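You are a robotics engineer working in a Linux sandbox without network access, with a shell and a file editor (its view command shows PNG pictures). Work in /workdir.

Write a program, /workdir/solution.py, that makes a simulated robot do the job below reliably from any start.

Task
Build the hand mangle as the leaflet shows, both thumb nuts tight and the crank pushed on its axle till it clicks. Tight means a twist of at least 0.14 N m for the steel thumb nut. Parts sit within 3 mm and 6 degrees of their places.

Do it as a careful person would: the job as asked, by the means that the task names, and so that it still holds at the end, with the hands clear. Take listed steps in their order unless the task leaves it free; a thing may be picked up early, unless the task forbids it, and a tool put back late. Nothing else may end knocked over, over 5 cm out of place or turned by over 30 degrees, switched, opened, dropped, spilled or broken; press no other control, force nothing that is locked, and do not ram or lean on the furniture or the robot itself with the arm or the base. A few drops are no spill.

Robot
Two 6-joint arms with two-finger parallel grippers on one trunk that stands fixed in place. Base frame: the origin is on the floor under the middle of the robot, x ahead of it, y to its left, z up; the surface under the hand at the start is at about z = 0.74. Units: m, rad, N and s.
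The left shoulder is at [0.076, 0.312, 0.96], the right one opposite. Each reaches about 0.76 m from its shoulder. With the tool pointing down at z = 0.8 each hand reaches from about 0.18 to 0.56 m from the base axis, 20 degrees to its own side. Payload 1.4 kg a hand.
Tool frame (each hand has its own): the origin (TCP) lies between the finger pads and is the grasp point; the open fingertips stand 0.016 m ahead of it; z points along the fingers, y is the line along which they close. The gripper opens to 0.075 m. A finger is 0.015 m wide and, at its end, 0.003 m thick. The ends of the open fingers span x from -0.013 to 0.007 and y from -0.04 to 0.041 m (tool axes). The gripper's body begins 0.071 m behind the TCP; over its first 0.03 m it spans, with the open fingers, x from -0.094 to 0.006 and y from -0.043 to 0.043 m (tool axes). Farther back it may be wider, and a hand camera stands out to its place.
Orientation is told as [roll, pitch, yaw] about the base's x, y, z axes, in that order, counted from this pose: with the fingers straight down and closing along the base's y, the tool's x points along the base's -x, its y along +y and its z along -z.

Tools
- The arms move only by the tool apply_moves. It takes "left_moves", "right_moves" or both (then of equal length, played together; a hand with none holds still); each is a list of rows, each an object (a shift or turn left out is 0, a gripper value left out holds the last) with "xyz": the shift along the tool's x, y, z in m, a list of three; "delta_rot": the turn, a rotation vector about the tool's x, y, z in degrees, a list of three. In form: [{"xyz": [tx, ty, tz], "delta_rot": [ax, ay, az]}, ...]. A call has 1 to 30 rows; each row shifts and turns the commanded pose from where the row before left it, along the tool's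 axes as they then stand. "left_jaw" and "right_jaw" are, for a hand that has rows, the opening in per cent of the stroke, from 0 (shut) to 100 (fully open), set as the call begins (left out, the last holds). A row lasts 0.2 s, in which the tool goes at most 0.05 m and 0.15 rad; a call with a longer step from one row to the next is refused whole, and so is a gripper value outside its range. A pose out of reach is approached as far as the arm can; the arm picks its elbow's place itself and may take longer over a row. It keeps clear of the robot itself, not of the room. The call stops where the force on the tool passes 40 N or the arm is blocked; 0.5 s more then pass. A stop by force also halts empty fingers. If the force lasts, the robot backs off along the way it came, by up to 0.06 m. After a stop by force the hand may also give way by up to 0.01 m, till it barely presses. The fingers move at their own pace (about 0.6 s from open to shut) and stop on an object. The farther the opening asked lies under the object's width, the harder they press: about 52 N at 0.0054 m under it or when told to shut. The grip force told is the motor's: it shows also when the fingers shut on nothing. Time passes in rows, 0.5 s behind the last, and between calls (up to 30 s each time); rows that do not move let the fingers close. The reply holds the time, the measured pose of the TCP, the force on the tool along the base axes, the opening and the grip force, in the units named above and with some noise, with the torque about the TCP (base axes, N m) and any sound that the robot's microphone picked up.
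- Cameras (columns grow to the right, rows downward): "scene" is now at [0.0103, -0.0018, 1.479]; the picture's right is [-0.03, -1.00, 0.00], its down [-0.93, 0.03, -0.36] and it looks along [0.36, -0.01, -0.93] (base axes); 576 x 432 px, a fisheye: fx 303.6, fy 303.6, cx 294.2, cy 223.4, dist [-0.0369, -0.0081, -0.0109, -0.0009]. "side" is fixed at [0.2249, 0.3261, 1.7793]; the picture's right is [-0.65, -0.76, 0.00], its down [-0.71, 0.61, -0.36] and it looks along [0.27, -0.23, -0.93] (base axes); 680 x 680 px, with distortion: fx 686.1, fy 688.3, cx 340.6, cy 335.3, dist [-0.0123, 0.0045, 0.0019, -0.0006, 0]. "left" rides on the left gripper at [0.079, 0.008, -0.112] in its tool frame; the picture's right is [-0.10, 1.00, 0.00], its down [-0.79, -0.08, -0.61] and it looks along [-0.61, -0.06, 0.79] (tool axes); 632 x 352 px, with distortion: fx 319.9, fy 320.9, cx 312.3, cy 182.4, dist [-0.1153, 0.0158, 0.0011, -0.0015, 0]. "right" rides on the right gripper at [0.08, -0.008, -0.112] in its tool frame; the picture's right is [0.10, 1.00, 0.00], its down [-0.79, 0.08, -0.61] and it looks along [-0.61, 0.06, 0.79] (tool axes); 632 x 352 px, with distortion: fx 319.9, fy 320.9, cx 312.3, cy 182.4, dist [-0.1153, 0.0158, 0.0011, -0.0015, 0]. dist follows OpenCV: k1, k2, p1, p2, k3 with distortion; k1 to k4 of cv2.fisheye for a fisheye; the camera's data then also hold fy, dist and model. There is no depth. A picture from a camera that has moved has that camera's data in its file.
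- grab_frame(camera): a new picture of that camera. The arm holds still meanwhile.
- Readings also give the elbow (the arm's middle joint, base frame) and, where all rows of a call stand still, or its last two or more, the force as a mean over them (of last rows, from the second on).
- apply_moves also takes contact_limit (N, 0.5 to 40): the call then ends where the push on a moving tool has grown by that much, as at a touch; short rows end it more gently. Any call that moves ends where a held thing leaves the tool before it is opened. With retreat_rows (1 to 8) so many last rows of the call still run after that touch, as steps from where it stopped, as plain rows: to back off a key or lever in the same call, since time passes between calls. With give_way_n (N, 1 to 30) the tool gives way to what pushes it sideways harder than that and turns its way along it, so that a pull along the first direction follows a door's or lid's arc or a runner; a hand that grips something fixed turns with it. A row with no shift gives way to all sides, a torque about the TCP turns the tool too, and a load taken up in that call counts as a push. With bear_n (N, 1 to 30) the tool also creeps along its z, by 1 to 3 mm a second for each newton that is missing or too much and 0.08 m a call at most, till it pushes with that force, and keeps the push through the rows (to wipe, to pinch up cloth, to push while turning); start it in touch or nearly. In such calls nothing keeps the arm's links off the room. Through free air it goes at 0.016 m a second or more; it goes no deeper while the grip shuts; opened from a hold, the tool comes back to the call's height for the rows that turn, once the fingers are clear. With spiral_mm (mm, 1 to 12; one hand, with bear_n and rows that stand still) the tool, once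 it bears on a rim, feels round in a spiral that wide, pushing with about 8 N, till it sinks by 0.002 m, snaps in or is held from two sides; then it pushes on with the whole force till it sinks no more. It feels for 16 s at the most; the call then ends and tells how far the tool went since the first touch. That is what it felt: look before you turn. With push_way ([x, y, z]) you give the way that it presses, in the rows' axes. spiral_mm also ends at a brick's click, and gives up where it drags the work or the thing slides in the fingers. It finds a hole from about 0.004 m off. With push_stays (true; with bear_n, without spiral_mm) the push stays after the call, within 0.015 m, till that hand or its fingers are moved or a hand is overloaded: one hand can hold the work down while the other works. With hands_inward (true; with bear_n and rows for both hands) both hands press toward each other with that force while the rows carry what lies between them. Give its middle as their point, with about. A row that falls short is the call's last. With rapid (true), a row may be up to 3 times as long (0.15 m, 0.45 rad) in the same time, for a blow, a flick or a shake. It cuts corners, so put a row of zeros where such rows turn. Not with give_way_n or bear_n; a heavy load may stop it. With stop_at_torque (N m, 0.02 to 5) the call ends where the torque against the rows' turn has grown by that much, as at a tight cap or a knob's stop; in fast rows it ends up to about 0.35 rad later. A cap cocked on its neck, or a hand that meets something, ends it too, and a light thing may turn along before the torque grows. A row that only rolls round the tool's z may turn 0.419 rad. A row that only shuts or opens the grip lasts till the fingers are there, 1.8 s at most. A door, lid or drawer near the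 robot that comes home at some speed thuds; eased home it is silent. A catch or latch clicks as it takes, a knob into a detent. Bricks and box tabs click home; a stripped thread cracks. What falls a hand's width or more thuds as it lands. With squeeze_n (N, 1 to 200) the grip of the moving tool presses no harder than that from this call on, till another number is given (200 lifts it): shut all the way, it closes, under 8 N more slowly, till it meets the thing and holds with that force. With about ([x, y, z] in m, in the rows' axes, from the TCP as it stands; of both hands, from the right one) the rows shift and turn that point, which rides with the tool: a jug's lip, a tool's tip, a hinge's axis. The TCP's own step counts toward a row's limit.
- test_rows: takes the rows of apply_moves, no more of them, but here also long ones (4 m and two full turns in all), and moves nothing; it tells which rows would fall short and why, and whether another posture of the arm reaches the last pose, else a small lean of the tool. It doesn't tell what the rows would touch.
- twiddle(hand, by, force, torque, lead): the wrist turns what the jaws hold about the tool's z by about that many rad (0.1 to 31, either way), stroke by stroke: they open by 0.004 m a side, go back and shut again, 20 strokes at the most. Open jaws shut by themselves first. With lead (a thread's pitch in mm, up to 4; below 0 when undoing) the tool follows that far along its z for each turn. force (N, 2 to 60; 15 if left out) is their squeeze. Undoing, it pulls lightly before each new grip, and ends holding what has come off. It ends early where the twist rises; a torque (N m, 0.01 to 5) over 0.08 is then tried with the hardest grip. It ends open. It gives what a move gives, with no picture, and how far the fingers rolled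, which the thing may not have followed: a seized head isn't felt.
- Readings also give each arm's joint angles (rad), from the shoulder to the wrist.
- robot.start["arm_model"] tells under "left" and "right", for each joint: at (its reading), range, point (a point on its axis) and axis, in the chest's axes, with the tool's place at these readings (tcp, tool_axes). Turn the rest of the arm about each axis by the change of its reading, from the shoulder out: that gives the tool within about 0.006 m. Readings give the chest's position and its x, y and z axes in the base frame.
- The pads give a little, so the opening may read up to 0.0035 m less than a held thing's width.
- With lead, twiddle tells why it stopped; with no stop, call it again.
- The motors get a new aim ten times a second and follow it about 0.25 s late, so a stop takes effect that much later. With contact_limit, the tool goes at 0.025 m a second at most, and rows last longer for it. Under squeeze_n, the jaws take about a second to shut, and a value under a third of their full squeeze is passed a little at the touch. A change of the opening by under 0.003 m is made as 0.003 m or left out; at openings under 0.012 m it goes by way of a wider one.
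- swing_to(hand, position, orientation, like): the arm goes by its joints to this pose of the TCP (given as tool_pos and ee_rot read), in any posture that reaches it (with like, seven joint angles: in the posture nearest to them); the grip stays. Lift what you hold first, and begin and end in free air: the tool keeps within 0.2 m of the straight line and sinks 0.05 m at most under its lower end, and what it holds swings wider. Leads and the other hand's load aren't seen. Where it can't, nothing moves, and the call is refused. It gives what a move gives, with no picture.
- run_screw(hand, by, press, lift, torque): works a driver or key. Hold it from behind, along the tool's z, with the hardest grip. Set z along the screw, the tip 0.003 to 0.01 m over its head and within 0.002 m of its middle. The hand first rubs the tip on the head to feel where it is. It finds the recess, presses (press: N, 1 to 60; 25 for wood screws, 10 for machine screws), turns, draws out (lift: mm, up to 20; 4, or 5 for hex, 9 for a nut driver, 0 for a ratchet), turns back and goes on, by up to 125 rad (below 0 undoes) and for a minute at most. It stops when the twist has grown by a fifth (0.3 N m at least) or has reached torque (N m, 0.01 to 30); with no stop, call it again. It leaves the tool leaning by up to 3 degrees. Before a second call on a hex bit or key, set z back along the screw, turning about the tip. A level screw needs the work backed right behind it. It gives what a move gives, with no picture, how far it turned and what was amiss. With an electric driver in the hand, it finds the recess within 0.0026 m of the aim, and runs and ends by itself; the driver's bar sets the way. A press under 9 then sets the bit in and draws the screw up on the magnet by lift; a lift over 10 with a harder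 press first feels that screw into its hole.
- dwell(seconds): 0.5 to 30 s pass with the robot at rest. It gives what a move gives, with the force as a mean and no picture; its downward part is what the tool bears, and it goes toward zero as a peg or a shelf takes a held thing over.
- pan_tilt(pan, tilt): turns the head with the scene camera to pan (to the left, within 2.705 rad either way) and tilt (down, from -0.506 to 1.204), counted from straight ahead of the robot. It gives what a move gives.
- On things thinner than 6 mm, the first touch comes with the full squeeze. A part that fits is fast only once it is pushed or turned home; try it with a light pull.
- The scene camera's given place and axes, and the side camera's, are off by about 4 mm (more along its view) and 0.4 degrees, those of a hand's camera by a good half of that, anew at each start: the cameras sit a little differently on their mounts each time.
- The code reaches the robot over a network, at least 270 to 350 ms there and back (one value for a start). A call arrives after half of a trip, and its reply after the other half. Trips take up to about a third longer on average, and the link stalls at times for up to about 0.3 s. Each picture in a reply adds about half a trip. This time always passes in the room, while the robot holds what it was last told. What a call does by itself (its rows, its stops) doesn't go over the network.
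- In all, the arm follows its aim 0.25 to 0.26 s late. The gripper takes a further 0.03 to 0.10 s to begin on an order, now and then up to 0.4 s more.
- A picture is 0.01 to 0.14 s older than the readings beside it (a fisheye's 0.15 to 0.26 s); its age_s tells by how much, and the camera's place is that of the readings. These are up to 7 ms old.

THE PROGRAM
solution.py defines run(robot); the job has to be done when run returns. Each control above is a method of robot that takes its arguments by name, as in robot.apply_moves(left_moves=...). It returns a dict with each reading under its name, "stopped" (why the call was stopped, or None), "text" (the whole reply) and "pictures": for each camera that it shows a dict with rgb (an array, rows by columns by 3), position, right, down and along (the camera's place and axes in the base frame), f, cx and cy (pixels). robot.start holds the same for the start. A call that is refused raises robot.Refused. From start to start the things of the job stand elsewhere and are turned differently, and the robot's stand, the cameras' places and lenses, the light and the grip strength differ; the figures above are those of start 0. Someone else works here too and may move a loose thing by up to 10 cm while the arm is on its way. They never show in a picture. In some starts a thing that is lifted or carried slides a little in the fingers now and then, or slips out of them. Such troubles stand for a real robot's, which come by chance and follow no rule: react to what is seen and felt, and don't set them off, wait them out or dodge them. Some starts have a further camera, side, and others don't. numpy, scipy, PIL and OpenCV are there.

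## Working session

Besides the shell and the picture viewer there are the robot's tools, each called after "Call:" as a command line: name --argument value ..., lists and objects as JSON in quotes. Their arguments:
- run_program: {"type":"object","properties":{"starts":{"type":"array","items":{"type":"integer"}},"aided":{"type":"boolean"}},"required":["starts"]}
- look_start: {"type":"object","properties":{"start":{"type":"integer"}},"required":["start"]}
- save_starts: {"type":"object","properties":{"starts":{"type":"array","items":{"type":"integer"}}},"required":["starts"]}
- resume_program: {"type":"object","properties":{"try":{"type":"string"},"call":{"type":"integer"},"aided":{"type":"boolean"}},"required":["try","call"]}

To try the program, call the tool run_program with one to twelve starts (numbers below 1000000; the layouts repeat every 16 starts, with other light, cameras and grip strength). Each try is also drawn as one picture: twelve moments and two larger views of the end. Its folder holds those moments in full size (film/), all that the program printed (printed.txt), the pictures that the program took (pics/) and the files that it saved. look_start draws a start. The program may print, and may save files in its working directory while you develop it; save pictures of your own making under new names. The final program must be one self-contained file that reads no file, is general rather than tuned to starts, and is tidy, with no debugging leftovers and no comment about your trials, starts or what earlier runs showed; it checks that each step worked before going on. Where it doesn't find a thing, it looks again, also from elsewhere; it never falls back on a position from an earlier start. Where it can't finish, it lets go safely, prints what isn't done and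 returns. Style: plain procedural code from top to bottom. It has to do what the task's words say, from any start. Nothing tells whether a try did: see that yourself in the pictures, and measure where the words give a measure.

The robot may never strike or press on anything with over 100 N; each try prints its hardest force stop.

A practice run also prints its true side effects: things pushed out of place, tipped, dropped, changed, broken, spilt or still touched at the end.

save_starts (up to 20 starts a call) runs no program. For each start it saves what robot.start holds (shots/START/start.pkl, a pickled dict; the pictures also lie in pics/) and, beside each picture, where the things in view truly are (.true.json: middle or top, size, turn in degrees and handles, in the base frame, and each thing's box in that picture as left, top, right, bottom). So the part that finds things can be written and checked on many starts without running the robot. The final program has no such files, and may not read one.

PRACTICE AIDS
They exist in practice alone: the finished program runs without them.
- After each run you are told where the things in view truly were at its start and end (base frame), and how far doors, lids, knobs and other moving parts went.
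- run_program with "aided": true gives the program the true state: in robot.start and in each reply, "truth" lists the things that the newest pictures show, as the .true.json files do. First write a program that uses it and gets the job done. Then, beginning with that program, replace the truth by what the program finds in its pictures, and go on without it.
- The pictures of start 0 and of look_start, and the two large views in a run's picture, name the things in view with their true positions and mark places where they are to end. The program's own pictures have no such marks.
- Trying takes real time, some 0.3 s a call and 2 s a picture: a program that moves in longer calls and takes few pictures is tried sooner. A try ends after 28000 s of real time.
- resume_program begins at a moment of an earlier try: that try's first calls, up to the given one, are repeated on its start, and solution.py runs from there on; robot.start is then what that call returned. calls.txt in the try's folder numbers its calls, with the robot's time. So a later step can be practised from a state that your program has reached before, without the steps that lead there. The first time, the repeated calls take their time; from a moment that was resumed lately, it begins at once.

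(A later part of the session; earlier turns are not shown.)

```bash
cd /workdir; cat src/j_building.py src/k_run.py dev/harness.py dev/x_second.py
```

```text
# ---------------------------------------------------------------- putting a part in its seat

GUIDE = dict(lower_bearing='frame', lower_roller='lower_bearing', upper_roller='frame', upper_bearing='frame',
             buffer='upper_bearing', crank='upper_roller')
GIVE = .12 * MM  # how far the readings run on for each newton of push
LEAN_IN = dict(pan=4 * DEG, upper_bearing=7 * DEG)  # parts whose edges are not chamfered enter with one edge first
NEAR_ENOUGH = dict(pan=.0025, nut=.0025, crank=.003, upper_bearing=.004, buffer=.007)  # the bar presses the buffers home
NUDGES = grid(np.arange(-14, 15), np.arange(-14, 15)) * .3 * MM


def seat_of(step):
    """The step's seat, shifted as the parts that guide it are."""
    kind, seat = SEATS[step][0], own_pose('base') @ SEATS[step][1]
    shifts = []
    for name in built_in():
        nominal = own_pose('base') @ things[name]['seat']
        if KINDS[name] == GUIDE.get(kind) and nominal[1, 3] * seat[1, 3] > -.002:
            V = move(nominal, shape_of(name)['V'])
            point = np.clip(seat[:3, 3], V.min(0), V.max(0))
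            shifts.append(move(own_pose(name) @ inv(nominal), point) - point)
    return shift(np.mean(shifts or [np.zeros(3)], axis=0) * [1, 1, kind == 'crank']) @ seat


def seating(name, step, plan, gap=0):
    """The tool pose at which the held part is so far before its seat; a leaning part has its low edge nearer the middle."""
    kind = KINDS[name]
    T = carrying(name, seat_poses(kind, seat_of(step)), plan['goal'], EY if kind == 'crank' else AXIS.get(kind))
    lean = about(seat_of(step)[:3, 3], turn(EY, plan['lean']))
    return shift(-way_in(kind) * gap - np.sign(plan['lean']) * .003 * EX) @ lean @ T


def leading_points(name, T):
    """The points of a held part, in the tool, that lead when the tool is at T."""
    kind = KINDS[name]
    V = move(own_pose(name), shape_of(name)['V'])
    ahead = move(T, V) @ way_in(kind)
    return V[ahead > ahead.max() - .008]


def gap_left(name, step, plan):
    T = seating(name, step, plan)
    return -miss(plan['hand'], T, leading_points(name, T)).mean(0) @ way_in(KINDS[name])


def waiting_pose(name, step, plan):
    """A roomy place from which the held part can come before its guides."""
    hand, kind = plan['hand'], KINDS[name]
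    offsets = grid([0, -.008, .008], [.026, .04, .055, .07]) @ [EX, -way_in(kind)]
    T = shift(offsets) @ seating(name, step, plan, ENTRY[kind] * MM)
    room = np.minimum(joints(hand, T, False)[1], .05)
    return T[(clearance(T, laden_balls(hand), obstacles(hand), .022) + room - .05 * np.abs(offsets).sum(1)).argmax()]


def watch(robot, name, step, plan):
    """Has the free hand look on from where it stays out of the way. Returns the hands that see the part."""
    hand, other = plan['hand'], OTHER[plan['hand']]
    entry, seated = seating(name, step, plan, ENTRY[KINDS[name]] * MM), seating(name, step, plan, plan['drop'])
    stations = joints(hand, np.array([tool(hand), entry, seated, seated @ at(z=-60)]))[0]
    target = move((entry + seated) / 2 @ own_pose(name), shape_of(name)['mid'])
    score, q = vantage(other, name, target, insight(imagined(hand, tool(hand)), name),
                       obstacles(other) + [body for q in stations for body in arm_zone(hand, q)])
    if score < 5:
        return [hand]
    look_from(robot, other, q)
    return [hand, other]


def line_up(robot, name, step, plan, nudge):
    """Brings the held part just before its guides, again and again until the pictures show it in line.
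    Returns how far it is off the way to its seat."""
    hand, way = plan['hand'], way_in(KINDS[name])

    def in_line(tolerance):
        T = seating(name, step, plan)
        return np.linalg.norm(np.cross(miss(hand, T, leading_points(name, T)) - nudge, way), axis=1).max() < tolerance * MM

    for count in range(4):
        for again in range(3):
            glide(robot, hand, run_up(hand, shift(nudge) @ seating(name, step, plan, (ENTRY[KINDS[name]] + 6) * MM), way, .012))
            if in_line(.6 + .2 * (count + again)):
                break
        if not check_grip(robot, name, plan['eyes']):
            raise Stopped('the part does not look right')
        if in_line(.8 + .25 * count):
            break
    T = seating(name, step, plan)
    return miss(hand, T, leading_points(name, T)).mean(0)


def best_lean(name, step, plan):
    """Toward which side a part had best lean as it enters; 0 if it need not, or cannot."""
    kind = KINDS[name]
    if kind not in LEAN_IN:
        return 0
    leans = np.array(BOTH) * LEAN_IN[kind]
    T = np.array([[seating(name, step, dict(plan, lean=lean), (ENTRY[kind] + gap) * MM) for gap in (-3, 20)] for lean in leans])
    score = ease(plan['hand'], T, np.full((2, 2), plan['width']), surroundings([name]))
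    return leans[(score - .1 * strain(plan['hand'], T[:, 0])).argmax()] * (score.max() > 0)


def slide_in(robot, name, step, plan):
    """Sets a leaning part on the rim of its guide, slides it till its low edge meets the guide's wall, and rights it."""
    hand, entry, side = plan['hand'], ENTRY[KINDS[name]] * MM, np.sign(plan['lean']) * EX
    point = leading_points(name, tool(hand)).mean(0)
    play(robot, {hand: pushing(hand, at(z=-(gap_left(name, step, plan) - entry) / MM - 1) @ tool(hand), -1.5 * EZ, point, .002)})
    play(robot, {hand: pushing(hand, shift(.005 * side) @ tool(hand), 2 * side - 2 * EZ, point, .001)})
    plan['lean'] = 0
    T = seating(name, step, plan, min(gap_left(name, step, plan), entry - .002))
    play(robot, {hand: pushing(hand, T, side - 2.5 * EZ, point, .003)})


def sink(robot, name, step, plan, end):
    """Moves the held part into its guides, pressing where it sticks. Returns how far from end it stays."""
    hand, way = plan['hand'], way_in(KINDS[name])
    entry, force, gap = ENTRY[KINDS[name]] * MM, 0, gap_left(name, step, plan)
    least, more = gap, 1.5 if KINDS[name] in SQUEEZE else 4
    for _ in range(20):
        inside = gap < entry - .004
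        if gap < end + .001 or force > (3 if inside else 1) * more:
            break
        advance = .001 if force else min(gap - end + .001, .03 if inside else gap - entry + .007)
        T = seating(name, step, plan, gap - advance) if inside else shift(way * advance) @ tool(hand)
        play(robot, {hand: pushing(hand, T, force * way, leading_points(name, T).mean(0))})
        gap = gap_left(name, step, plan)
        progress, least = least - gap, min(least, gap)
        force = 0 if progress > (.002 if force else advance - .003 - .3 * advance * inside) and progress > .001 else force + more
    return gap - end + GIVE * force


def insert(robot, name, step, plan):
    """Brings a held part into its guides, as far as the fingers can follow. Where it does not go in,
    the next try is at the likeliest place left."""
    hand, kind = plan['hand'], KINDS[name]
    way, entry = way_in(kind), ENTRY[kind] * MM
    across = np.array([EX, np.cross(EX, way)])
    fits = np.exp(-(np.linalg.norm(NUDGES[:, None] - NUDGES, axis=2) / .0012) ** 4)
    chance = np.exp(-.5 * (NUDGES ** 2).sum(1) / .0013 ** 2)
    world['intent'] = hand, plan['goal']
    travel(robot, hand, joints(hand, waiting_pose(name, step, plan))[0])
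    plan['eyes'] = watch(robot, name, step, plan)
    world['intent'] = hand, plan['goal']
    check_grip(robot, name, plan['eyes'])
    jams = 0
    for count in range(8):
        score, drop = seat_ease(hand, kind, seating(name, step, plan)[None], np.array([plan['width']]), surroundings([name]))
        if score[0] < -.7:
            raise Stopped('the part has slid too far')
        end = plan['drop'] = drop[0]
        plan['lean'] = best_lean(name, step, plan) if count % 3 < 2 else 0
        off = across @ line_up(robot, name, step, plan, NUDGES[(fits @ chance).argmax()] @ across)
        if plan['lean']:
            slide_in(robot, name, step, plan)
        left = sink(robot, name, step, plan, end)
        for _ in range(2):
            if .0025 < left < entry - end - .005:
                straight(robot, hand, seating(name, step, plan, min(end + left + .008, entry - .003)), .004)
                jolt(.6)
                check_grip(robot, name, plan['eyes'])
                left = sink(robot, name, step, plan, end)
        if kind in SQUEEZE:
            check_grip(robot, name, plan['eyes'])
            left = gap_left(name, step, plan) - end
        jams += left < entry - end - .005 and kind != 'crank'
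        if left < NEAR_ENOUGH.get(kind, .005) or jams > 1:
            return True
        chance *= 1 - .8 * fits[np.linalg.norm(NUDGES - off, axis=1).argmin()]
        jolt(.6)
        straight(robot, hand, shift(way * (gap_left(name, step, plan) - entry - .012)) @ tool(hand), .008)
    return False


def displacement(name):
    """How far a built-in part is from its seat, at most. Along its stud, pin or axle it may still be on its way."""
    V, kind = telling_points(name) * (KINDS[name] != 'crank'), KINDS[name]
    off = move(own_pose(name), V) - move(own_pose('base') @ things[name]['seat'], V)
    leniency = dict(nut=[1, 1, .15], buffer=[.6, .6, .3], crank=[1, .15, 1], bar=[.8, .8, .6],
                    lower_roller=[1, .6, 1], upper_roller=[1, .5, 1]).get(kind, 1)
    return np.linalg.norm(off * leniency, axis=1).max()


def sits(robot, name, eyes, sigma):
    """Looks whether a part is in its seat, from further places while a doubt is left."""
    pictures = [look(robot, hand) for hand in eyes]
    while True:
        if KINDS[name] == 'crank':
            choose(pictures, name, turns(EY, 36))
            pictures = [digest(pic) for pic in pictures]
        match, amount = confirm(pictures, name, sigma)
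        if match > .4 and amount > 15 and displacement(name) < .0025:
            return True
        if len(pictures) > 3:
            return match > .3 and displacement(name) < .0032
        known = sum(insight(pic, name) for pic in pictures)
        options = {hand: vantage(hand, name, middle(name), known, obstacles(hand)) for hand in SIDE}
        hand = max(options, key=lambda hand: options[hand][0])
        look_from(robot, hand, options[hand][1])
        pictures.append(look(robot, hand))


def release(robot, name, step, plan):
    """Lets a part go in its guides and looks whether it sits."""
    hand, kind = plan['hand'], KINDS[name]
    stays = gap_left(name, step, plan) * (kind in ('nut', 'buffer', 'crank'))
    T = seating(name, step, plan) @ own_pose(name)
    let_go(robot, hand, plan['width'] + RELEASE_WIDER)
    put(name, shift(-way_in(kind) * stays) @ T, spread(1, 15), seat=SEATS[step][1] @ inv(seat_of(step)) @ T)
    jolt(.6)
    if not sits(robot, name, plan['eyes'], np.array([2, 2, 3 + plan['drop'] / MM / 2, 60, 60, 60]) * 1e-3):
        things[name]['seat'] = None
    return things[name]['seat'] is not None


def next_part(robot, step):
    """The part for a step, if it can be found: of two, the one that lies more to the seat's side."""
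    kind, seat = SEATS[step]
    names = [name for name in KINDS if KINDS[name] == kind and name not in built_in()]
    found = [name for name in names if name in things or find(robot, name)]
    return max(found, key=lambda name: middle(name) @ [-.2, np.sign(seat[1, 3]), 0], default=None)


def try_step(robot, step):
    """One attempt at a step of the leaflet. Tells whether it is done."""
    name = next_part(robot, step)
    if name is None:
        return False
    plan = direct_plan(name, step)
    kind, seat = SEATS[step]
    wanted = min(.45, plan['ideal'] - .3) - .15 * world['staged'].count((name, 0))
    if plan['score'] < max(wanted, -1) and restage(robot, name, step):
        return False
    if plan['score'] < -1:
        doubt(name)
        return False
    if kind == 'upper_bearing':
        make_room(robot, np.sign(seat[1, 3]))
    if name not in things or not pick(robot, name, plan):
        return False
    world['clicks'] = 0
    if not insert(robot, name, step, plan):
        raise Stopped('does not go in')
    if kind == 'nut':
        start_thread(robot, step, plan)
    return release(robot, name, step, plan)


def check_below(robot, step):
    """Looks whether the parts that a step builds on are still in their seats."""
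    kind, seat = SEATS[step]
    below = [other for other, _ in SEATS[:step] if other != kind][-1:]
    for name in built_in():
        if KINDS[name] in below and things[name]['seat'][1, 3] * seat[1, 3] > -.002:
            if not sits(robot, name, [view(robot, middle(name), .2)['hand']], spread(3, 60)):
                things[name]['seat'] = None
    return True


def in_jig(name):
    return name in JIG_PLACES and np.linalg.norm(middle(name) - move(JIG_PLACES[name], shape_of(name)['mid'])) < .025


def lies_well(name, later):
    """Whether a thing lies flat on the board, where it will ride along and can be taken afterwards."""
    T, (x, y, z) = own_pose(name), middle(name) / MM
    flat = move(T, shape_of(name)['V'])[:, 2].min() > -.002 and np.abs(T[2, :3]).max() > .99
    rolls = KINDS[name] in ('nut', 'buffer') and abs(T[2, 2]) < .9
    inside = BOARD_X[0] + 8 < x < BOARD_X[1] - 12 and BOARD_Y[0] + 8 < y < BOARD_Y[1] - 8
    others = {other for other in loose() if not in_jig(other)}
    in_the_way = any(handle_plan(hand, later, others - {name})['score'] < min(.6, .8 * handle_plan(hand, later, others)['score']) for hand in SIDE)
    return flat and inside and not rolls and not in_the_way and max(pick_table(hand, name, later)[0].max() for hand in SIDE) > .4


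def gather(robot, name, later):
    """One attempt to have a thing lie well on the board. Tells whether nothing more is to be done for it."""
    if name not in things and not find(robot, name) or in_jig(name) or lies_well(name, later):
        return True
    steps = [step for step, (kind, seat) in enumerate(SEATS) if kind == KINDS[name]]
    return not restage(robot, name, steps[-int(middle(name)[1] < 0)], later)


def recover(robot):
    """Frees the hands after a stop, each time in another way."""
    for count in range(7):
        shun()
        with contextlib.suppress(robot.Refused, *TROUBLES):
            return free_hands(robot, count > 3)


def persist(robot, attempts, action, *arguments):
    """Repeats an action until it tells of success."""
    for _ in range(attempts):
        try:
            if action(robot, *arguments):
                return True
        except (robot.Refused, *TROUBLES):
            recover(robot)
    return False


# ---------------------------------------------------------------- the job

WORK = inv(at(420, 28, 751) @ turn(EZ, -6 * DEG))  # where the robot stands on the board while it builds


def clear_away(robot):
    for hand in SIDE:
        park(robot, hand)
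    return True


def prepare(robot):
    """Finds the kit, lays the parts so that they ride along, and draws the board within reach. Returns what failed."""
    play(robot, {hand: between([arm['q'], raised(arm['q'], .1), park_pose(hand)], np.r_[.5, np.linspace(1, 2, 14), 2, 2])
                 for hand, arm in arms.items()})
    if not find_board(robot):
        return 'the work board was not found'
    persist(robot, 2, survey)
    for _ in range(2):
        persist(robot, 2, find_all)
        for name in sorted(loose(), key=lambda name: -shape_of(name)['radius']):
            persist(robot, 6, gather, name, stand() @ inv(WORK))
    if len(things) < len(KINDS):
        return 'not all parts were found'
    world['home'] = stand()
    if not persist(robot, 3, drag_board, WORK, .006):
        return 'the work board could not be drawn within reach'


def next_job():
    """The first thing of the leaflet that is not done: its words, its action and that action's arguments."""
    for step, (kind, seat) in enumerate(SEATS):
        for name in built_in() if kind == 'apron' else []:
            if KINDS[name] == 'nut' and name not in world['tight']:
                return 'tightening the thumb nut', tighten, name
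        if not filling(step):
            return 'putting in the ' + kind.replace('_', ' '), try_step, step
    return None if world['clicks'] else ('pressing the crank home', press_crank)


def build(robot):
    """Follows the leaflet. Returns what failed."""
    tries = collections.Counter()
    while job := next_job():
        tries[job] += 1
        if tries[job] > 12:
            return job[0] + ' failed; the steps after it are not done'
        if job[1] is try_step and tries[job] in (5, 9):
            persist(robot, 2, check_below, job[2])
        else:
            persist(robot, 1, *job[1:])


def run(robot):
    begin(robot.start)
    failed = prepare(robot) or build(robot)
    if world['home'] is not None and not persist(robot, 3, drag_board, at(x=8) @ world['home'], .012):
        print('The work board is not back in its place.')
    persist(robot, 3, clear_away)
    print(f'Not done: {failed}.' if failed else 'The mangle is built.')


# ================= dev harness (never in the final program)
import pickle, copy, time as _time, os, json, traceback
np.set_printoptions(precision=1, suppress=True, linewidth=200)
TimeUp = type('TimeUp', (Exception,), {})
DEV = dict(began=_time.time(), minutes=108, calls=0, time=0, log=None, truth=None)


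def _state():
    return dict(world=world, things=things, arms=arms)


def record(kind, **data):
    if DEV['log'] is None:
        DEV['log'] = open('log.pkl', 'wb')
    pickle.dump(dict(kind=kind, call=DEV['calls'], time=DEV['time'], **data), DEV['log'])
    DEV['log'].flush()


class Spy:
    def __init__(self, robot):
        self.robot, self.start, self.Refused = robot, robot.start, robot.Refused
        record('start', reply=robot.start)

    def __getattr__(self, name):
        def call(**k):
            if _time.time() - DEV['began'] > DEV['minutes'] * 60:
                say('OUT OF TIME')
                raise TimeUp()
            r = getattr(self.robot, name)(**k)
            DEV['calls'] += 1
            DEV['time'] = r.get('time', DEV['time'])
            if name == 'grab_frame':
                DEV['truth'] = r.get('truth')
                for t in DEV['truth'] or []:
                    if t['name'] == 'pressure bar' and abs(t['centre'][2] - .766) < .0015 and 'bar' in things and not things['bar']['hand'] and not DEV.get('bar_moved'):
                        DEV['board'] = shift(t['centre']) @ turn(EZ, ((t['yaw'] + 180) % 180 - 90) * DEG) @ at(190, 10, -15)
            DEV['bar_moved'] = DEV.get('bar_moved') or 'bar' in things and things['bar']['hand']
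            if name == 'grab_frame':
                record('picture', reply=r, state=_state(), camera=k['camera'])
            else:
                record('move', name=name, reply=r, aims={h: a['aim'] for h, a in arms.items()},
                       options={a: b for a, b in k.items() if not a.endswith('_moves')},
                       rows={a: b for a, b in k.items() if a.endswith('_moves')})
            if r.get('heard'):
                say('HEARD', r['heard'])
            DEV['reply'] = r if name != 'grab_frame' else DEV.get('reply')
            if 'stop_at_torque' in k:
                DEV['twist'] = r
            if name == 'apply_moves' and 'out of reach' in r['text']:
                say('SHORT', [l for l in r['text'].split('\n') if 'out of reach' in l][0][:150])
            if r.get('stopped'):
                say('STOPPED', name, r['stopped'])
            return r
        return call


def say(*a):
    print(f"[{DEV['calls']} {DEV['time']:.0f}s]", *a, file=open("say.txt", "a"))


TRUE_NAMES = dict(pan='drip pan', frame='side frame', lower_bearing='lower bearing', upper_bearing='upper bearing', buffer='rubber buffer',
                  lower_roller='lower roller', upper_roller='upper roller', bar='pressure bar', apron='feed apron', nut='steel thumb nut', crank='mangle crank')


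def true_of(name):
    """the nearest true thing of that kind, in the board's frame"""
    T = DEV['truth'] or []
    if 'board' not in DEV or name not in things:
        return None
    c = [(move(inv(DEV['board']), np.array(t['centre'])), t) for t in T if t['name'] == TRUE_NAMES.get(KINDS[name])]
    if not c:
        return None
    p, t = min(c, key=lambda o: np.linalg.norm(o[0] - middle(name)))
    return f"true {p * 1e3} yaw {t['yaw']} tilt {t['tilt']} est-true {(middle(name) - p) * 1e3}"


def _watch(name, after):
    inner = globals()[name]

    def outer(*a, **k):
        try:
            r = inner(*a, **k)
        except Stopped as e:
            if not getattr(e, 'said', False):
                say('Stopped in', name, e)
                e.said = True
            raise
        try:
            after(r, *a, **k)
        except Exception as e:
            say('watch failed', name, repr(e))
        return r
    globals()[name] = outer


def _lateral(name, step, plan):
    T = seating(name, step, plan)
    m = miss(plan['hand'], T, leading_points(name, T))
    return m.mean(0) * 1e3, round(np.linalg.norm(np.cross(m, way_in(KINDS[name])), axis=1).max() * 1e3, 1)


def _lean(T):
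    return round(np.degrees(np.arccos(np.clip(-T[2, 2], -1, 1))))


_watch('find', lambda r, robot, name: say('find', name, r, r and middle(name) * 1e3, true_of(name)))
_watch('direct_plan', lambda p, name, step, later=None: say('PLAN', step, name, p['hand'], 'score %.2f/%.2f' % (p['score'], p['ideal']), 'w %.0f' % (p['width'] * 1e3), 'drop', p['drop'], 'lean', _lean(own_pose(name) @ p['take']), _lean(p['goal'])))
_watch('staging_plan', lambda p, name, step, later=None: say('STAGE', name, middle(name) * 1e3, 'up', own_pose(name)[2, :3], p and (p['hand'], float(round(p['score'], 1)), p['rest'][:3, 3] * 1e3, p['rest'][2, :3], _lean(own_pose(name) @ p['take']), _lean(p['goal']))))
_watch('come_to', lambda r, robot, hand, name, plan: r or say(' come_to failed', name, name in things and middle(name) * 1e3))
_watch('pick', lambda r, robot, name, plan: say(' pick', r, 'o %.1f' % (arms[plan['hand']]['opening'] * 1e3)))
_watch('lay_down', lambda r, robot, name, plan: say(' laid', name in things and middle(name) * 1e3, true_of(name)))
_watch('retrace', lambda r, pics, name, sigma, least=.15, rating=0: r[1] > least and say(' retrace', name, np.array(r) * 10))
_watch('vantage', lambda r, hand, name, *a: say(' vantage', hand, '%.1f' % r[0]))
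_watch('check_grip', lambda r, robot, name, eyes: r or say(' grip looks wrong', true_of(name)))
_watch('line_up', lambda r, robot, name, step, plan, nudge: say(' lined', nudge * 1e3, *_lateral(name, step, plan), [round(float(p['matches'].get(name, (0, 0))[0]), 2) for p in album[-2:]], true_of(name)))
_watch('sink', lambda r, robot, name, step, plan, end: say(' sink %.1f' % (r * 1e3), *_lateral(name, step, plan)))
_watch('release', lambda r, robot, name, step, plan: say(' RELEASE', name, r, r and round(displacement(name) * 1e3, 1), true_of(name)))
_watch('drag_board', lambda r, robot, goal, tol: say('DRAG', r, board_error(goal) * 1e3, untwist(inv(stand())) * 1e3, DEV.get('board', np.eye(4))[:3, 3] * 1e3))
_watch('haul', lambda r, robot, grips, step, forces: say(' haul', np.array(list(forces.values())), *[miss(h, grips[h], PINCH_AT * EZ) * 1e3 for h in SIDE], untwist(inv(stand()))[[0, 1, 5]] * 1e3, [_lean(tool(h)) for h in SIDE]))
_watch('sits', lambda r, robot, name, eyes, sigma: r or say(' does not sit', name, round(displacement(name) * 1e3, 1), middle(name) * 1e3, true_of(name)))
_watch('make_room', lambda r, robot, side: say(' room', side, true_of('upper_roller')))
_watch('poke', lambda T, robot, hand, point, way, force: say(' poke', hand, miss(hand, T, TIP) * 1e3, T[:3, 2] * 10))
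_watch('play_together', lambda r, robot, paths: 'crank' in built_in() and not DEV.get('homing') and say(' push', *[np.r_[move(tool(h), TIP) * 1e3, r[h + '_contact_force']] for h in SIDE]))
_watch('press_crank', lambda r, robot: say('PRESS', r))
_watch('wind', lambda r, robot, hand, centre, sense: say(' wind', sense, 'roll %.2f' % arms[hand]['q'][5], (middle(held(hand)) - centre) * 1e3))
_watch('tighten', lambda r, robot, name: say('TIGHTEN', name, r, true_of(name), true_of('bar')))
_watch('stroke', lambda r, robot, hand, name, fine: say(' stroke', int(fine), r, 'tq', np.array(DEV['twist'][hand + '_torque']) * 100, 'F', np.array(DEV['twist'][hand + '_contact_force']), 'o %.1f' % (DEV['twist'][hand + '_opening'] * 1e3), 'h %.1f' % (nut_height(name) * 1e3), true_of(name)))
_watch('slide_in', lambda r, robot, name, step, plan: say(' slid in %.1f' % (gap_left(name, step, plan) * 1e3), *_lateral(name, step, plan)))
_watch('putting_plan', lambda p, name: say(' putting', name, p['rest'][:3, 3] * 1e3, p['rest'][2, :3]))
_watch('check_below', lambda r, robot, step: say(' checked below', step, len(built_in())))
_watch('try_step', lambda *a: None)
_watch('gather', lambda *a: None)
_watch('free_hands', lambda *a: say('freed'))


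RESUME = None


def mark(what, **data):
    import resource
    say('MARK', what, data.get('step', ''), 'real %.0f cpu %.0f MB %.0f' % (_time.time() - DEV['began'], _time.process_time(), resource.getrusage(0).ru_maxrss / 1024))
    record('mark', state=_state(), what=what, dev={k: DEV[k] for k in ('board', 'bar_moved') if k in DEV}, **data)


def resume():
    for k, v in RESUME['state'].items():
        globals()[k].clear()
        globals()[k].update(v)
    DEV.update(RESUME['dev'], calls=RESUME['call'])
    return RESUME


_drag_board, _run, _next_job, _persist = drag_board, run, next_job, persist


def drag_board(robot, goal, tolerance):
    DEV['homing'] = goal is not WORK
    mark('drag' if goal is WORK else 'home', step=0 if goal is WORK else 99)
    r = _drag_board(robot, goal, tolerance)
    robot.grab_frame(camera='scene')
    return r


def next_job():
    job = _next_job()
    mark('step', step=job and (job[2:] or ('press',))[0])
    return job


def persist(robot, attempts, action, *arguments):
    def told(*a):
        try:
            return action(*a)
        except (LookupError, ValueError):
            say('TROUBLE', traceback.format_exc()[-700:])
            raise
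        except robot.Refused as e:
            say('REFUSED', str(e)[:300])
            raise
    return _persist(robot, attempts, told, *arguments)


_prepare = prepare


def prepare(robot):
    if RESUME:
        R = resume()
        return None if R['what'] != 'drag' or persist(robot, 3, drag_board, WORK, .006) else 'drag'
    return _prepare(robot)


def run(robot):
    try:
        _run(Spy(robot))
        mark('end')
    except TimeUp:
        print('time up', len(built_in()))
    except Exception:
        say(traceback.format_exc())
        print('crash', traceback.format_exc()[-200:])
        if DEV.get('mock'):
            raise
```

```bash
cd /workdir; cat dev/s.sh; ls runs/018* | head -30; for s in 39 42 45 47 36 43; do echo "=== $s"; grep -n -i "apron" runs/018*/*$s*/say.txt 2>/dev/null | cut -c1-260 | head -14; done
```

```text
#!/bin/bash
# s.sh run start [from-call]
grep -v -E "haul|vantage|MARK|retrace|\] find .* True" /workdir/runs/$1_start$2/say.txt | awk -v a=${3:-0} '{n=substr($1,2)+0; if (n>=a) print}' | sed -E 's/np\.float64//g; s/array//g; s/ +/ /g; s/\[ /[/g; s/ \]/]/g' | sed -E "s/ \(the readings.*|; the commanded.*//; s/est-true/e/; s/lined \[0. 0. 0.\]/lined/" | uniq -f2 | cut -c1-200
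runs/018_start32:
calls.txt
film
film.png
log.pkl
pics
printed.txt
say.txt
solution.py

runs/018_start34:
calls.txt
film
film.png
log.pkl
pics
printed.txt
say.txt
solution.py

runs/018_start35:
calls.txt
film
film.png
log.pkl
pics
printed.txt
say.txt
solution.py

=== 39
=== 42
=== 45
=== 47
=== 36
=== 43
```

```bash
cd /workdir; for s in 39 42 45 47 36 43 34 35 37 41 32 44; do echo "=== $s"; grep -E "STAGE apron|find apron|PLAN 14|RELEASE apron" runs/018_start$s/say.txt | sed -E 's/np\.float64//g; s/array//g; s/ +/ /g; s/\[ /[/g; s/ \]/]/g' | cut -c1-230 | head -7; done
```

```text
=== 39
[31 62s] find apron True [0.2 -254.9 27.4] true [0. -255. 28.] yaw 0.0 tilt 0 est-true [0.2 0.1 -0.6]
[31 62s] STAGE apron [0.2 -254.9 27.4] up [0. -0. 1.] ('left', 6.0, ([-140., 194., 0.]), ([0., 0., 1.]), 54, 54)
[49 143s] find apron True [-139.6 200.5 12.4] true [-140. 200. 13.] yaw -37.0 tilt 72 est-true [0.4 0.5 -0.6]
[49 143s] STAGE apron [-139.6 200.5 12.4] up [-0.9 0. 0.3] None
[79 215s] STAGE apron [-139.9 200.8 12.4] up [-0.9 0. 0.3] None
=== 42
[33 69s] find apron True [0.1 -255. 27.6] true [0. -255. 28.] yaw 0.0 tilt 0 est-true [0.1 -0. -0.4]
[33 69s] STAGE apron [0.1 -255. 27.6] up [0. -0. 1.] ('right', 7.1, ([-140., 194., 0.]), ([0., 0., 1.]), 49, 49)
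[926 2301s] PLAN 14 apron left score 1.12/1.14 w 40 drop 0.0 lean 28 28
[939 2329s] find apron True [-133.5 188.4 12.4] true [-133.4 188. 13.] yaw -8.0 tilt 72 est-true [-0.1 0.4 -0.6]
[939 2329s] PLAN 14 apron left score -5.30/1.14 w 40 drop 0.0 lean 57 36
[939 2329s] STAGE apron [-133.5 188.4 12.4] up [0.9 0. 0.3] None
[947 2347s] find apron True [-133.9 188.5 13.1] true [-133.4 188. 13.] yaw -8.0 tilt 72 est-true [-0.5 0.5 0.1]
=== 45
[35 67s] find apron True [0.2 -254.9 27.7] true [0. -255. 28.] yaw 0.0 tilt 0 est-true [0.2 0.1 -0.3]
[51 130s] STAGE apron [-0. -254.7 27.5] up [-0. 0. 1.] ('right', 6.5, ([-128., 170., 0.]), ([0., 0., 1.]), 49, 49)
[72 192s] find apron True [-122.6 157.5 13.] true [-123. 158. 13.] yaw 13.0 tilt 72 est-true [0.4 -0.5 -0.]
[72 192s] STAGE apron [-122.6 157.5 13.] up [0.9 -0. 0.3] None
[103 280s] STAGE apron [-122.6 157.5 13.] up [0.9 -0. 0.3] None
[942 2428s] PLAN 14 apron right score -5.26/1.18 w 40 drop 0.0 lean 64 34
[942 2428s] STAGE apron [-123.1 157.3 13.2] up [0.9 0. 0.3] None
=== 47
[34 61s] find apron True [0.8 -255.1 26.8] true [0. -255. 28.] yaw 0.0 tilt 0 est-true [0.8 -0.1 -1.2]
[67 188s] STAGE apron [1. -255.7 27.] up [0. -0. 1.] ('right', 7.0, ([-140., 182., 0.]), ([0., 0., 1.]), 50, 50)
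[1109 2749s] PLAN 14 apron left score 1.12/1.14 w 40 drop 0.0 lean 30 30
[1124 2784s] find apron True [-132.9 179.2 12.1] true [-132.3 178.1 13.] yaw 8.0 tilt 72 est-true [-0.5 1.1 -0.9]
[1124 2784s] PLAN 14 apron left score -5.25/1.14 w 40 drop 0.0 lean 53 22
[1124 2784s] STAGE apron [-132.9 179.2 12.1] up [-1. -0. 0.3] None
[1130 2800s] find apron True [-133.5 179.2 13.6] true [-132.3 178.1 13.] yaw 8.0 tilt 72 est-true [-1.1 1.1 0.6]
=== 36
[31 58s] find apron True [79. -236. 28.2] true [79. -236. 28.] yaw 89.0 tilt 0 est-true [0. -0. 0.2]
[820 2031s] PLAN 14 apron right score 1.12/1.14 w 40 drop 0.0 lean 29 29
[835 2064s] find apron True [81.6 -234.3 7.7] true [81.9 -233.8 8.] yaw 84.0 tilt 86 est-true [-0.2 -0.5 -0.3]
[835 2064s] PLAN 14 apron right score -6.07/1.14 w 40 drop 0.0 lean 87 0
[835 2064s] STAGE apron [81.6 -234.3 7.7] up [-1. 0. 0.] None
[843 2083s] find apron True [81.7 -234.3 7.8] true [81.9 -233.8 8.] yaw 84.0 tilt 86 est-true [-0.1 -0.5 -0.2]
[843 2083s] PLAN 14 apron right score -6.07/1.14 w 40 drop 0.0 lean 87 0
=== 43
[34 63s] find apron True [-0.2 -255. 27.6] true [0. -255. 28.] yaw 0.0 tilt 0 est-true [-0.2 0. -0.4]
[50 147s] STAGE apron [-0.6 -255.2 27.6] up [0. 0. 1.] ('right', 6.5, ([-128., -166., 0.]), ([0., 0., 1.]), 10, 10)
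[902 2229s] PLAN 14 apron right score 1.12/1.15 w 40 drop 0.0 lean 29 29
[1021 2640s] find apron False False None
[1101 2939s] find apron True [222.7 -39.3 1.5] true [-128.6 -182.5 24.] yaw -4.0 tilt 42 est-true [351.4 143.2 -22.5]
[1101 2939s] PLAN 14 apron right score -5.51/1.14 w 40 drop 0.0 lean 55 22
[1101 2939s] STAGE apron [222.7 -39.3 1.5] up [-1. 0. 0.3] None
=== 34
[31 62s] find apron True [0.6 -255.2 27.3] true [0. -255. 28.] yaw 0.0 tilt 0 est-true [0.6 -0.2 -0.7]
[39 126s] STAGE apron [1.1 -254.9 27.4] up [0. 0. 1.] ('right', 6.7, ([-116., -94., 0.]), ([0., 0., 1.]), 20, 20)
[982 2467s] PLAN 14 apron right score 1.13/1.14 w 40 drop 0.0 lean 29 29
[1011 2526s] RELEASE apron True 0.4 true [-53.3 0.3 50.] yaw 84.0 tilt 0 est-true [-0.6 0. -0.2]
=== 35
[35 84s] find apron True [97.5 -312.5 28.6] true [97. -312. 28.] yaw 41.0 tilt 0 est-true [0.5 -0.5 0.6]
[49 146s] STAGE apron [98.6 -312.1 28.6] up [0. 0. 1.] ('right', 6.6, ([-116., -70., 0.]), ([0., 0., 1.]), 40, 40)
[833 2047s] PLAN 14 apron right score 1.13/1.14 w 40 drop 0.0 lean 28 28
[857 2100s] RELEASE apron True 1.0 true [-55. -1.5 50.] yaw 82.0 tilt 0 est-true [-0.1 1.4 -0.7]
=== 37
[31 60s] find apron True [-0.1 -255. 27.4] true [0. -255. 28.] yaw 0.0 tilt 0 est-true [-0.1 -0. -0.6]
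[35 107s] STAGE apron [0.9 -255.3 27.4] up [0. -0. 1.] ('right', 6.7, ([-116., -94., 0.]), ([0., 0., 1.]), 10, 10)
[843 2183s] PLAN 14 apron right score 1.13/1.14 w 40 drop 0.0 lean 28 28
[863 2226s] RELEASE apron True 0.5 true [-54.3 0.2 50.] yaw 84.0 tilt 0 est-true [-0.5 -0.7 -0.4]
=== 41
[32 60s] find apron True [-0.3 -255.4 28.] true [0. -255. 28.] yaw 0.0 tilt 0 est-true [-0.3 -0.4 0.]
[32 60s] STAGE apron [-0.3 -255.4 28.] up [-0. 0. 1.] ('right', 6.5, ([-140., -166., 0.]), ([0., 0., 1.]), 10, 10)
[831 2104s] PLAN 14 apron right score 1.15/1.16 w 40 drop 0.0 lean 20 20
[850 2147s] RELEASE apron True 0.7 true [-55.3 0.1 50.] yaw 84.0 tilt 0 est-true [0.6 -0.1 -0.5]
=== 32
[33 61s] find apron True [0.3 -255.5 27.5] true [0. -255. 28.] yaw 0.0 tilt 0 est-true [0.3 -0.5 -0.5]
[49 140s] STAGE apron [0.2 -255.6 27.6] up [-0. 0. 1.] ('right', 6.5, ([-140., -166., 0.]), ([0., 0., 1.]), 30, 30)
=== 44
[35 65s] find apron True [0.3 -255.2 27.5] true [0. -255. 28.] yaw 0.0 tilt 0 est-true [0.3 -0.2 -0.5]
[53 136s] STAGE apron [0.4 -254.5 27.6] up [-0. 0. 1.] ('right', 6.7, ([-116., -94., 0.]), ([0., 0., 1.]), 20, 20)
[171 437s] find apron True [-115.4 -96.8 27.4] true [-115. -97. 28.] yaw 90.0 tilt 0 est-true [-0.4 0.2 -0.6]
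```

```bash
cd /workdir; cat dev/logs.py dev/t_p.py dev/t_k.py dev/t_w.py dev/t_n.py
```

```text
import pickle,glob,numpy as np,copy
import sol
def read(run,start,upto=1e9,since=0):
    out=[]
    with open(glob.glob(f'/workdir/runs/{int(run):03d}_start{start}*/log.pkl')[0],'rb') as f:
        while True:
            try: r=pickle.load(f)
            except (EOFError,pickle.UnpicklingError): return out
            if r['call']>upto: return out
            if r['call']>=since or not out: out.append(r)
def restore(state):
    for k,v in copy.deepcopy(state).items():
        d=getattr(sol,k);d.clear();d.update(v)
class Tape:
    """hands recorded pictures to take_picture"""
    def __init__(s,rec=None): s.rec=rec
    def grab_frame(s,camera): return s.rec['reply']
    def pan_tilt(s,**k): return s.last
    def dwell(s,**k): return s.last
def replay(L):
    """re-runs the belief over a survey log; yields each hand picture before it is digested"""
    sol.begin(L[0]['reply']);tape=Tape()
    for rec in L[1:]:
        if rec['kind']=='move':
            sol.note(rec['reply']);tape.last=rec['reply']
            for h,a in rec['aims'].items(): sol.arms[h]['aim']=a
        elif rec['kind']=='picture':
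            tape.rec=rec
            if rec['camera']=='scene': sol.find_board(tape)
            else: yield sol.take_picture(tape,rec['camera'])
NAMES={'drip pan':'pan','side frame':'frame','lower bearing':'lower_bearing','upper bearing':'upper_bearing','rubber buffer':'buffer','lower roller':'lower_roller','upper roller':'upper_roller','pressure bar':'bar','feed apron':'apron','steel thumb nut':'nut','mangle crank':'crank'}
def layout(s):
    """true middles on the board at the start: (kind, middle, yaw, tilt), and the board origin"""
    import json
    out=[]
    for f in glob.glob(f'/workdir/shots/{s%16}/pics/*.true.json'):
        for t in json.load(open(f))['things']:
            if t['name'] in NAMES and not any(o['centre']==t['centre'] for o in out): out.append(t)
    o=np.array([t['centre'] for t in out if t['name']=='pressure bar'][0])+[.19,.01,-.015]
    return [(NAMES[t['name']],np.array(t['centre'])-o,t['yaw'],t['tilt']) for t in out],o
"""state of a run at a call, for planning tests"""
import sys,logs,sol,time
from sol import *
np.set_printoptions(precision=2,suppress=True,linewidth=200)
def at_call(run,start,call):
    L=logs.read(run,start,call,call-60);begin(L[0]['reply'])
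    r=[r for r in L if r['kind'] in('picture','mark') and r['call']<=call][-1];logs.restore(r['state']);return L
def tell():
    print({n:(middle(n)[:2]*1e3).round().astype(int).tolist() for n in loose()})
"""list the calls of a run: t_k.py run start first last"""
import sys,numpy as np,sol,logs
np.set_printoptions(precision=1,suppress=True,linewidth=200)
L=logs.read(sys.argv[1],sys.argv[2]);a,b=int(sys.argv[3]),int(sys.argv[4])
for r in L:
    if r['kind']=='picture': logs.restore(r['state'])
    if not a<=r['call']<=b: continue
    if r['kind']=='move':
        R=r['reply'];hs=[k[:-6] for k in r['rows']] or [r['options'].get('hand','left')]
        s=f"{r['call']:3d} {r['time']:6.1f} {r['name'][:5]} "
        for h in hs:
            q=sol.inverse(h,sol.read_tool(R,h))[0]
            if sol.arms: sol.arms[h]['q']=q;sol.arms[h]['aim']=r['aims'][h];p=sol.tool(h)[:3,3]*1e3
            else: p=0
            s+=f"{h[0]} n{len(r['rows'].get(h+'_moves',[]))} p{p} lag{((q-r['aims'][h])*1e3).round().astype(int)} F{np.array(R[h+'_contact_force'])} o{R[h+'_opening']*1e3:.1f} g{R[h+'_gripper_force']:.0f} "
        print(s,{k:(round(v,1) if isinstance(v,float) else v) for k,v in r['options'].items() if k not in('like','position','orientation')} or '',R['stopped'] or '')
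    elif r['kind']=='picture': print(f"{r['call']:3d} {r['time']:6.1f} PIC",r['camera'])
"""crops round a true board point in all hand pictures of a run up to a call: t_w.py run start x,y,z lastcall [half]"""
import sys,numpy as np,sol,logs,draw,cv2
from sol import *
p=np.array(eval(sys.argv[3]))*1e-3;h=int(sys.argv[5]) if len(sys.argv)>5 else 36
a,b=([0]+[int(c) for c in sys.argv[4].split('-')])[-2:]
ims=[];L=logs.read(sys.argv[1],sys.argv[2],b,a)
for r in L:
    if r['kind']=='picture' and r['camera']!='scene' and a<=r['call']<=b:
        logs.restore(r['state']);pic=take_picture(logs.Tape(r),r['camera']);digest(pic)
        C=move(inv(camera(pic)),p)
        if in_picture(pic,C,5):
            u,v=project(pic,C).round().astype(int);im=np.pad(pic['rgb'][...,::-1],((h,h),(h,h),(0,0)))[v:v+2*h,u:u+2*h]
            ims.append(draw.label(cv2.resize(im,(216,216),interpolation=cv2.INTER_CUBIC),f"{r['call']} d{np.linalg.norm(C):.2f}"))
draw.sheet(ims[:18],6)
"""overlay sheet of logged pictures: t_n.py run start call[,call..] [zoom] [box] - belief as it was after the picture"""
import sys,numpy as np,sol,logs,draw,copy
L=logs.read(sys.argv[1],sys.argv[2]);calls=[int(c) for c in sys.argv[3].split(',')];z=float(sys.argv[4]) if len(sys.argv)>4 else 1
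box=eval(sys.argv[5]) if len(sys.argv)>5 else None
P=[r for r in L if r['kind']=='picture'];ims=[]
for c in calls:
    r=[r for r in P if r['call']>=c][0];logs.restore(r['state']);sol.album.clear()
    pic=sol.look(logs.Tape(r),r['camera']) if r['camera']!='scene' else sol.digest(sol.take_picture(logs.Tape(r),'scene'))
    print(r['call'],round(pic['match'],2),{k:(round(float(m),2),round(a)) for k,(m,a) in pic['matches'].items()})
    ims.append(draw.label(draw.overlay(pic,z,box=box),str(r['call'])))
draw.sheet(ims,max(1,min(len(ims),int(1300/ims[0].shape[1]))))
```

```bash
cd /workdir; for p in "42 926 940" "47 1109 1125" "36 820 836" "43 902 925"; do set -- $p; echo "=== $1"; dev/s.sh 018 $1 $2 | awk -v b=$3 '{n=substr($1,2)+0; if (n<=b) print}' | head -12; done; echo; for p in "39 31 50" "45 51 73"; do set -- $p; echo "=== $1"; dev/s.sh 018 $1 $2 | awk -v b=$3 '{n=substr($1,2)+0; if (n<=b) print}'; done
sed -i 's/^L=logs.read(sys.argv\[1\],sys.argv\[2\]);a,b=int(sys.argv\[3\]),int(sys.argv\[4\])/a,b=int(sys.argv[3]),int(sys.argv[4]);L=logs.read(sys.argv[1],sys.argv[2],b,a-25)/' dev/t_k.py
sed -i 's/L=logs.read(sys.argv\[1\],sys.argv\[2\]);calls=\[int(c) for c in sys.argv\[3\].split(.,.)\];/calls=[int(c) for c in sys.argv[3].split(",")];L=logs.read(sys.argv[1],sys.argv[2],max(calls)+12,min(calls));/' dev/t_n.py
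```

```text
=== 42
[926 2301s] TIGHTEN nut_2 True true [18.1 95.3 158.] yaw 58.0 tilt 0 e [-0.6 1.8 0.5] true [0.2 -2.1 142.] yaw -97.0 tilt 0 est-true [-0.3 2. 1.]
[926 2301s] PLAN 14 apron left score 1.12/1.14 w 40 drop 0.0 lean 28 28
[934 2319s] pick False o 53.6
[939 2329s] PLAN 14 apron left score -5.30/1.14 w 40 drop 0.0 lean 57 36
[939 2329s] STAGE apron [-133.5 188.4 12.4] up [0.9 0. 0.3] None
=== 47
[1109 2749s] TIGHTEN nut_2 True true [18.9 97.4 158.] yaw -17.0 tilt 0 e [-0.8 0.5 0.4] true [0.9 1. 143.] yaw -96.0 tilt 2 est-true [-0.2 0.8 -0.2]
[1109 2749s] PLAN 14 apron left score 1.12/1.14 w 40 drop 0.0 lean 30 30
[1119 2775s] pick False o 53.3
[1124 2784s] PLAN 14 apron left score -5.25/1.14 w 40 drop 0.0 lean 53 22
[1124 2784s] STAGE apron [-132.9 179.2 12.1] up [-1. -0. 0.3] None
=== 36
[820 2031s] TIGHTEN nut_2 True true [-16.9 -97.4 158.] yaw 142.0 tilt 0 e [-0.4 0.4 -0.1] true [-0.1 0.9 141.] yaw -96.0 tilt 1 est-true [-0.5 -0.6 0.3]
[820 2031s] PLAN 14 apron right score 1.12/1.14 w 40 drop 0.0 lean 29 29
[828 2050s] pick False o 53.8
[835 2064s] PLAN 14 apron right score -6.07/1.14 w 40 drop 0.0 lean 87 0
[835 2064s] STAGE apron [81.6 -234.3 7.7] up [-1. 0. 0.] None
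=== 43
[902 2229s] TIGHTEN nut_2 True true [-16.9 -97.4 158.] yaw -8.0 tilt 0 e [-0.4 0.4 0.4] true [0.1 -1.1 143.] yaw -96.0 tilt 1 est-true [0.4 0.6 -0.3]
[902 2229s] PLAN 14 apron right score 1.12/1.15 w 40 drop 0.0 lean 29 29
[908 2245s] STOPPED apply_moves stopped in row 3 (right hand): the held thing left the tool
[908 2245s] Stopped in pick stopped in row 3 (right hand): the held thing left the tool
[909 2246s] freed

=== 39
[31 62s] STAGE apron [0.2 -254.9 27.4] up [0. -0. 1.] ('left', 6.0, ([-140., 194., 0.]), ([0., 0., 1.]), 54, 54)
[40 121s] pick True o 39.1
[43 131s] STOPPED apply_moves stopped in row 1 (left hand): the held thing left the tool
[43 131s] Stopped in lay_down stopped in row 1 (left hand): the held thing left the tool
[44 133s] freed
[49 143s] STAGE apron [-139.6 200.5 12.4] up [-0.9 0. 0.3] None
[49 143s] STAGE upper_bearing_1 [-247.1 -57.7 14.] up [0. -0. 1.] ('right', 6.6, ([24., -186., 0.]), ([0., 0., 1.]), 30, 30)
=== 45
[51 130s] laid [1.9 -347.1 9.] true [4. -347. 9.] yaw 180.0 tilt 0 e [-2.1 -0.1 0.]
[51 130s] STAGE apron [-0. -254.7 27.5] up [-0. 0. 1.] ('right', 6.5, ([-128., 170., 0.]), ([0., 0., 1.]), 49, 49)
[59 158s] pick True o 40.0
[68 178s] laid False None
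[72 192s] STAGE apron [-122.6 157.5 13.] up [0.9 -0. 0.3] None
[72 192s] STAGE upper_bearing_1 [-263. 44.9 7.7] up [-0.6 0. 0.8] ('left', 6.3, ([-40., -186., 0.]), ([0., 0., 1.]), 6, 40)
```

```bash
cd /workdir/dev; timeout 300 python3 t_k.py 018 42 926 939; timeout 300 python3 t_k.py 018 36 820 835;
```

```text
926 2300.6 PIC left
927 2305.0 apply l n11 p[-138.6  163.1  104.1] lag[ -7 -18  -1   6 -13  -9] F[ 0.7  0.1 -0.3] o38.0 g0   
928 2307.8 apply l n10 p[-135.3  171.4   86.1] lag[  8 -15 -12  11 -12   6] F[-0.4 -0.9  1.2] o54.0 g0  {'left_jaw': 71.5} 
929 2307.8 PIC left
930 2311.7 apply l n13 p[-139.7  187.8   60.2] lag[  6 -20  -8   8 -17   4] F[-0.3  0.   0.6] o54.0 g0   
931 2313.9 apply l n6 p[-137.2  192.6   60. ] lag[  1 -17  -5  -3   5  -4] F[-0.5 -0.4  0.5] o9.1 g57  {'left_jaw': 0.0, 'squeeze_n': 200} 
932 2315.1 apply l n2 p[-137.   192.6   59.9] lag[ 0  2  0  2 -1 -2] F[-0.5 -0.3 -0.8] o9.1 g57   
933 2316.9 apply l n2 p[-136.7  191.9   59.5] lag[ 1  0  4 -5 -2 -4] F[ 0.5  0.3 -0.4] o53.6 g0  {'left_jaw': 71.5} 
934 2319.3 apply l n8 p[-138.3  170.4   98.9] lag[-7 25  8 -5 10 -5] F[ 0.2  1.  -1.3] o53.6 g0   
935 2322.3 apply l n10 p[-144.3  186.6  140.1] lag[  9  17 -10   9  13  -8] F[ 2.5 -1.1 -0.2] o53.6 g0   
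936 2324.3 apply l n4 p[-144.4  186.1  140.5] lag[ 8 14 -8  8 10 -3] F[ 0.3 -0.3 -0.2] o0.0 g39  {'left_jaw': 0.0} 
937 2324.3 PIC left
938 2329.1 apply l n11 p[-160.1  201.9  111.5] lag[ -4  10 -10  14  12  12] F[ 1.6 -1.   0.7] o0.0 g38   
939 2329.1 PIC left
820 2030.7 PIC right
821 2035.8 apply r n14 p[  49.3 -240.3  103.3] lag[  7 -11 -16  20 -11  10] F[-0.1  0.4  0.3] o37.8 g0   
822 2038.6 apply r n10 p[  62.9 -240.3   87.6] lag[  6 -14  11  22  13   8] F[-2.7 -0.1  0.3] o54.0 g0  {'right_jaw': 71.5} 
823 2038.6 PIC right
824 2042.4 apply r n12 p[  74.4 -238.1   61.6] lag[  8 -19  13  22  15  13] F[-2.5  0.   1. ] o54.0 g0   
825 2044.6 apply r n6 p[  80. -236.   64.] lag[  5 -16   6   6   9   7] F[-1.6  0.4 -0.8] o8.9 g55  {'right_jaw': 0.0, 'squeeze_n': 200} 
826 2045.8 apply r n2 p[  79.7 -236.5   63.5] lag[ 2  2 -1  6  2  1] F[ 0.1  0.  -0.7] o8.9 g55   
827 2047.5 apply r n2 p[  79.6 -236.2   63.6] lag[ 3  2 -2  8  4  1] F[-0.3  0.3 -0.6] o53.8 g0  {'right_jaw': 71.5} 
828 2049.9 apply r n8 p[  58.3 -244.5  102.8] lag[ -6  21 -10 -18 -13 -13] F[ 2.2 -0.2  0. ] o53.8 g0   
829 2053.1 apply r n11 p[  59.3 -268.2  130.8] lag[  4 -20  18 -14  13 -11] F[-3.9  0.2  0.4] o53.8 g0   
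830 2054.9 apply r n4 p[  58.8 -267.9  131.6] lag[  4 -17  11  -4  11  -8] F[-3.1  0.4  0.3] o0.0 g34  {'right_jaw': 0.0} 
831 2054.9 PIC right
832 2059.9 apply r n14 p[  48.  -223.   129.8] lag[ -7  28 -14   9 -17 -15] F[ 2.8  0.2 -0.5] o0.0 g34   
833 2059.9 PIC right
834 2063.8 apply r n10 p[  10.3 -298.6  154.9] lag[  6  21 -11  11  15  16] F[ 1.8 -0.2  0.5] o0.0 g34   
835 2063.8 PIC right
```

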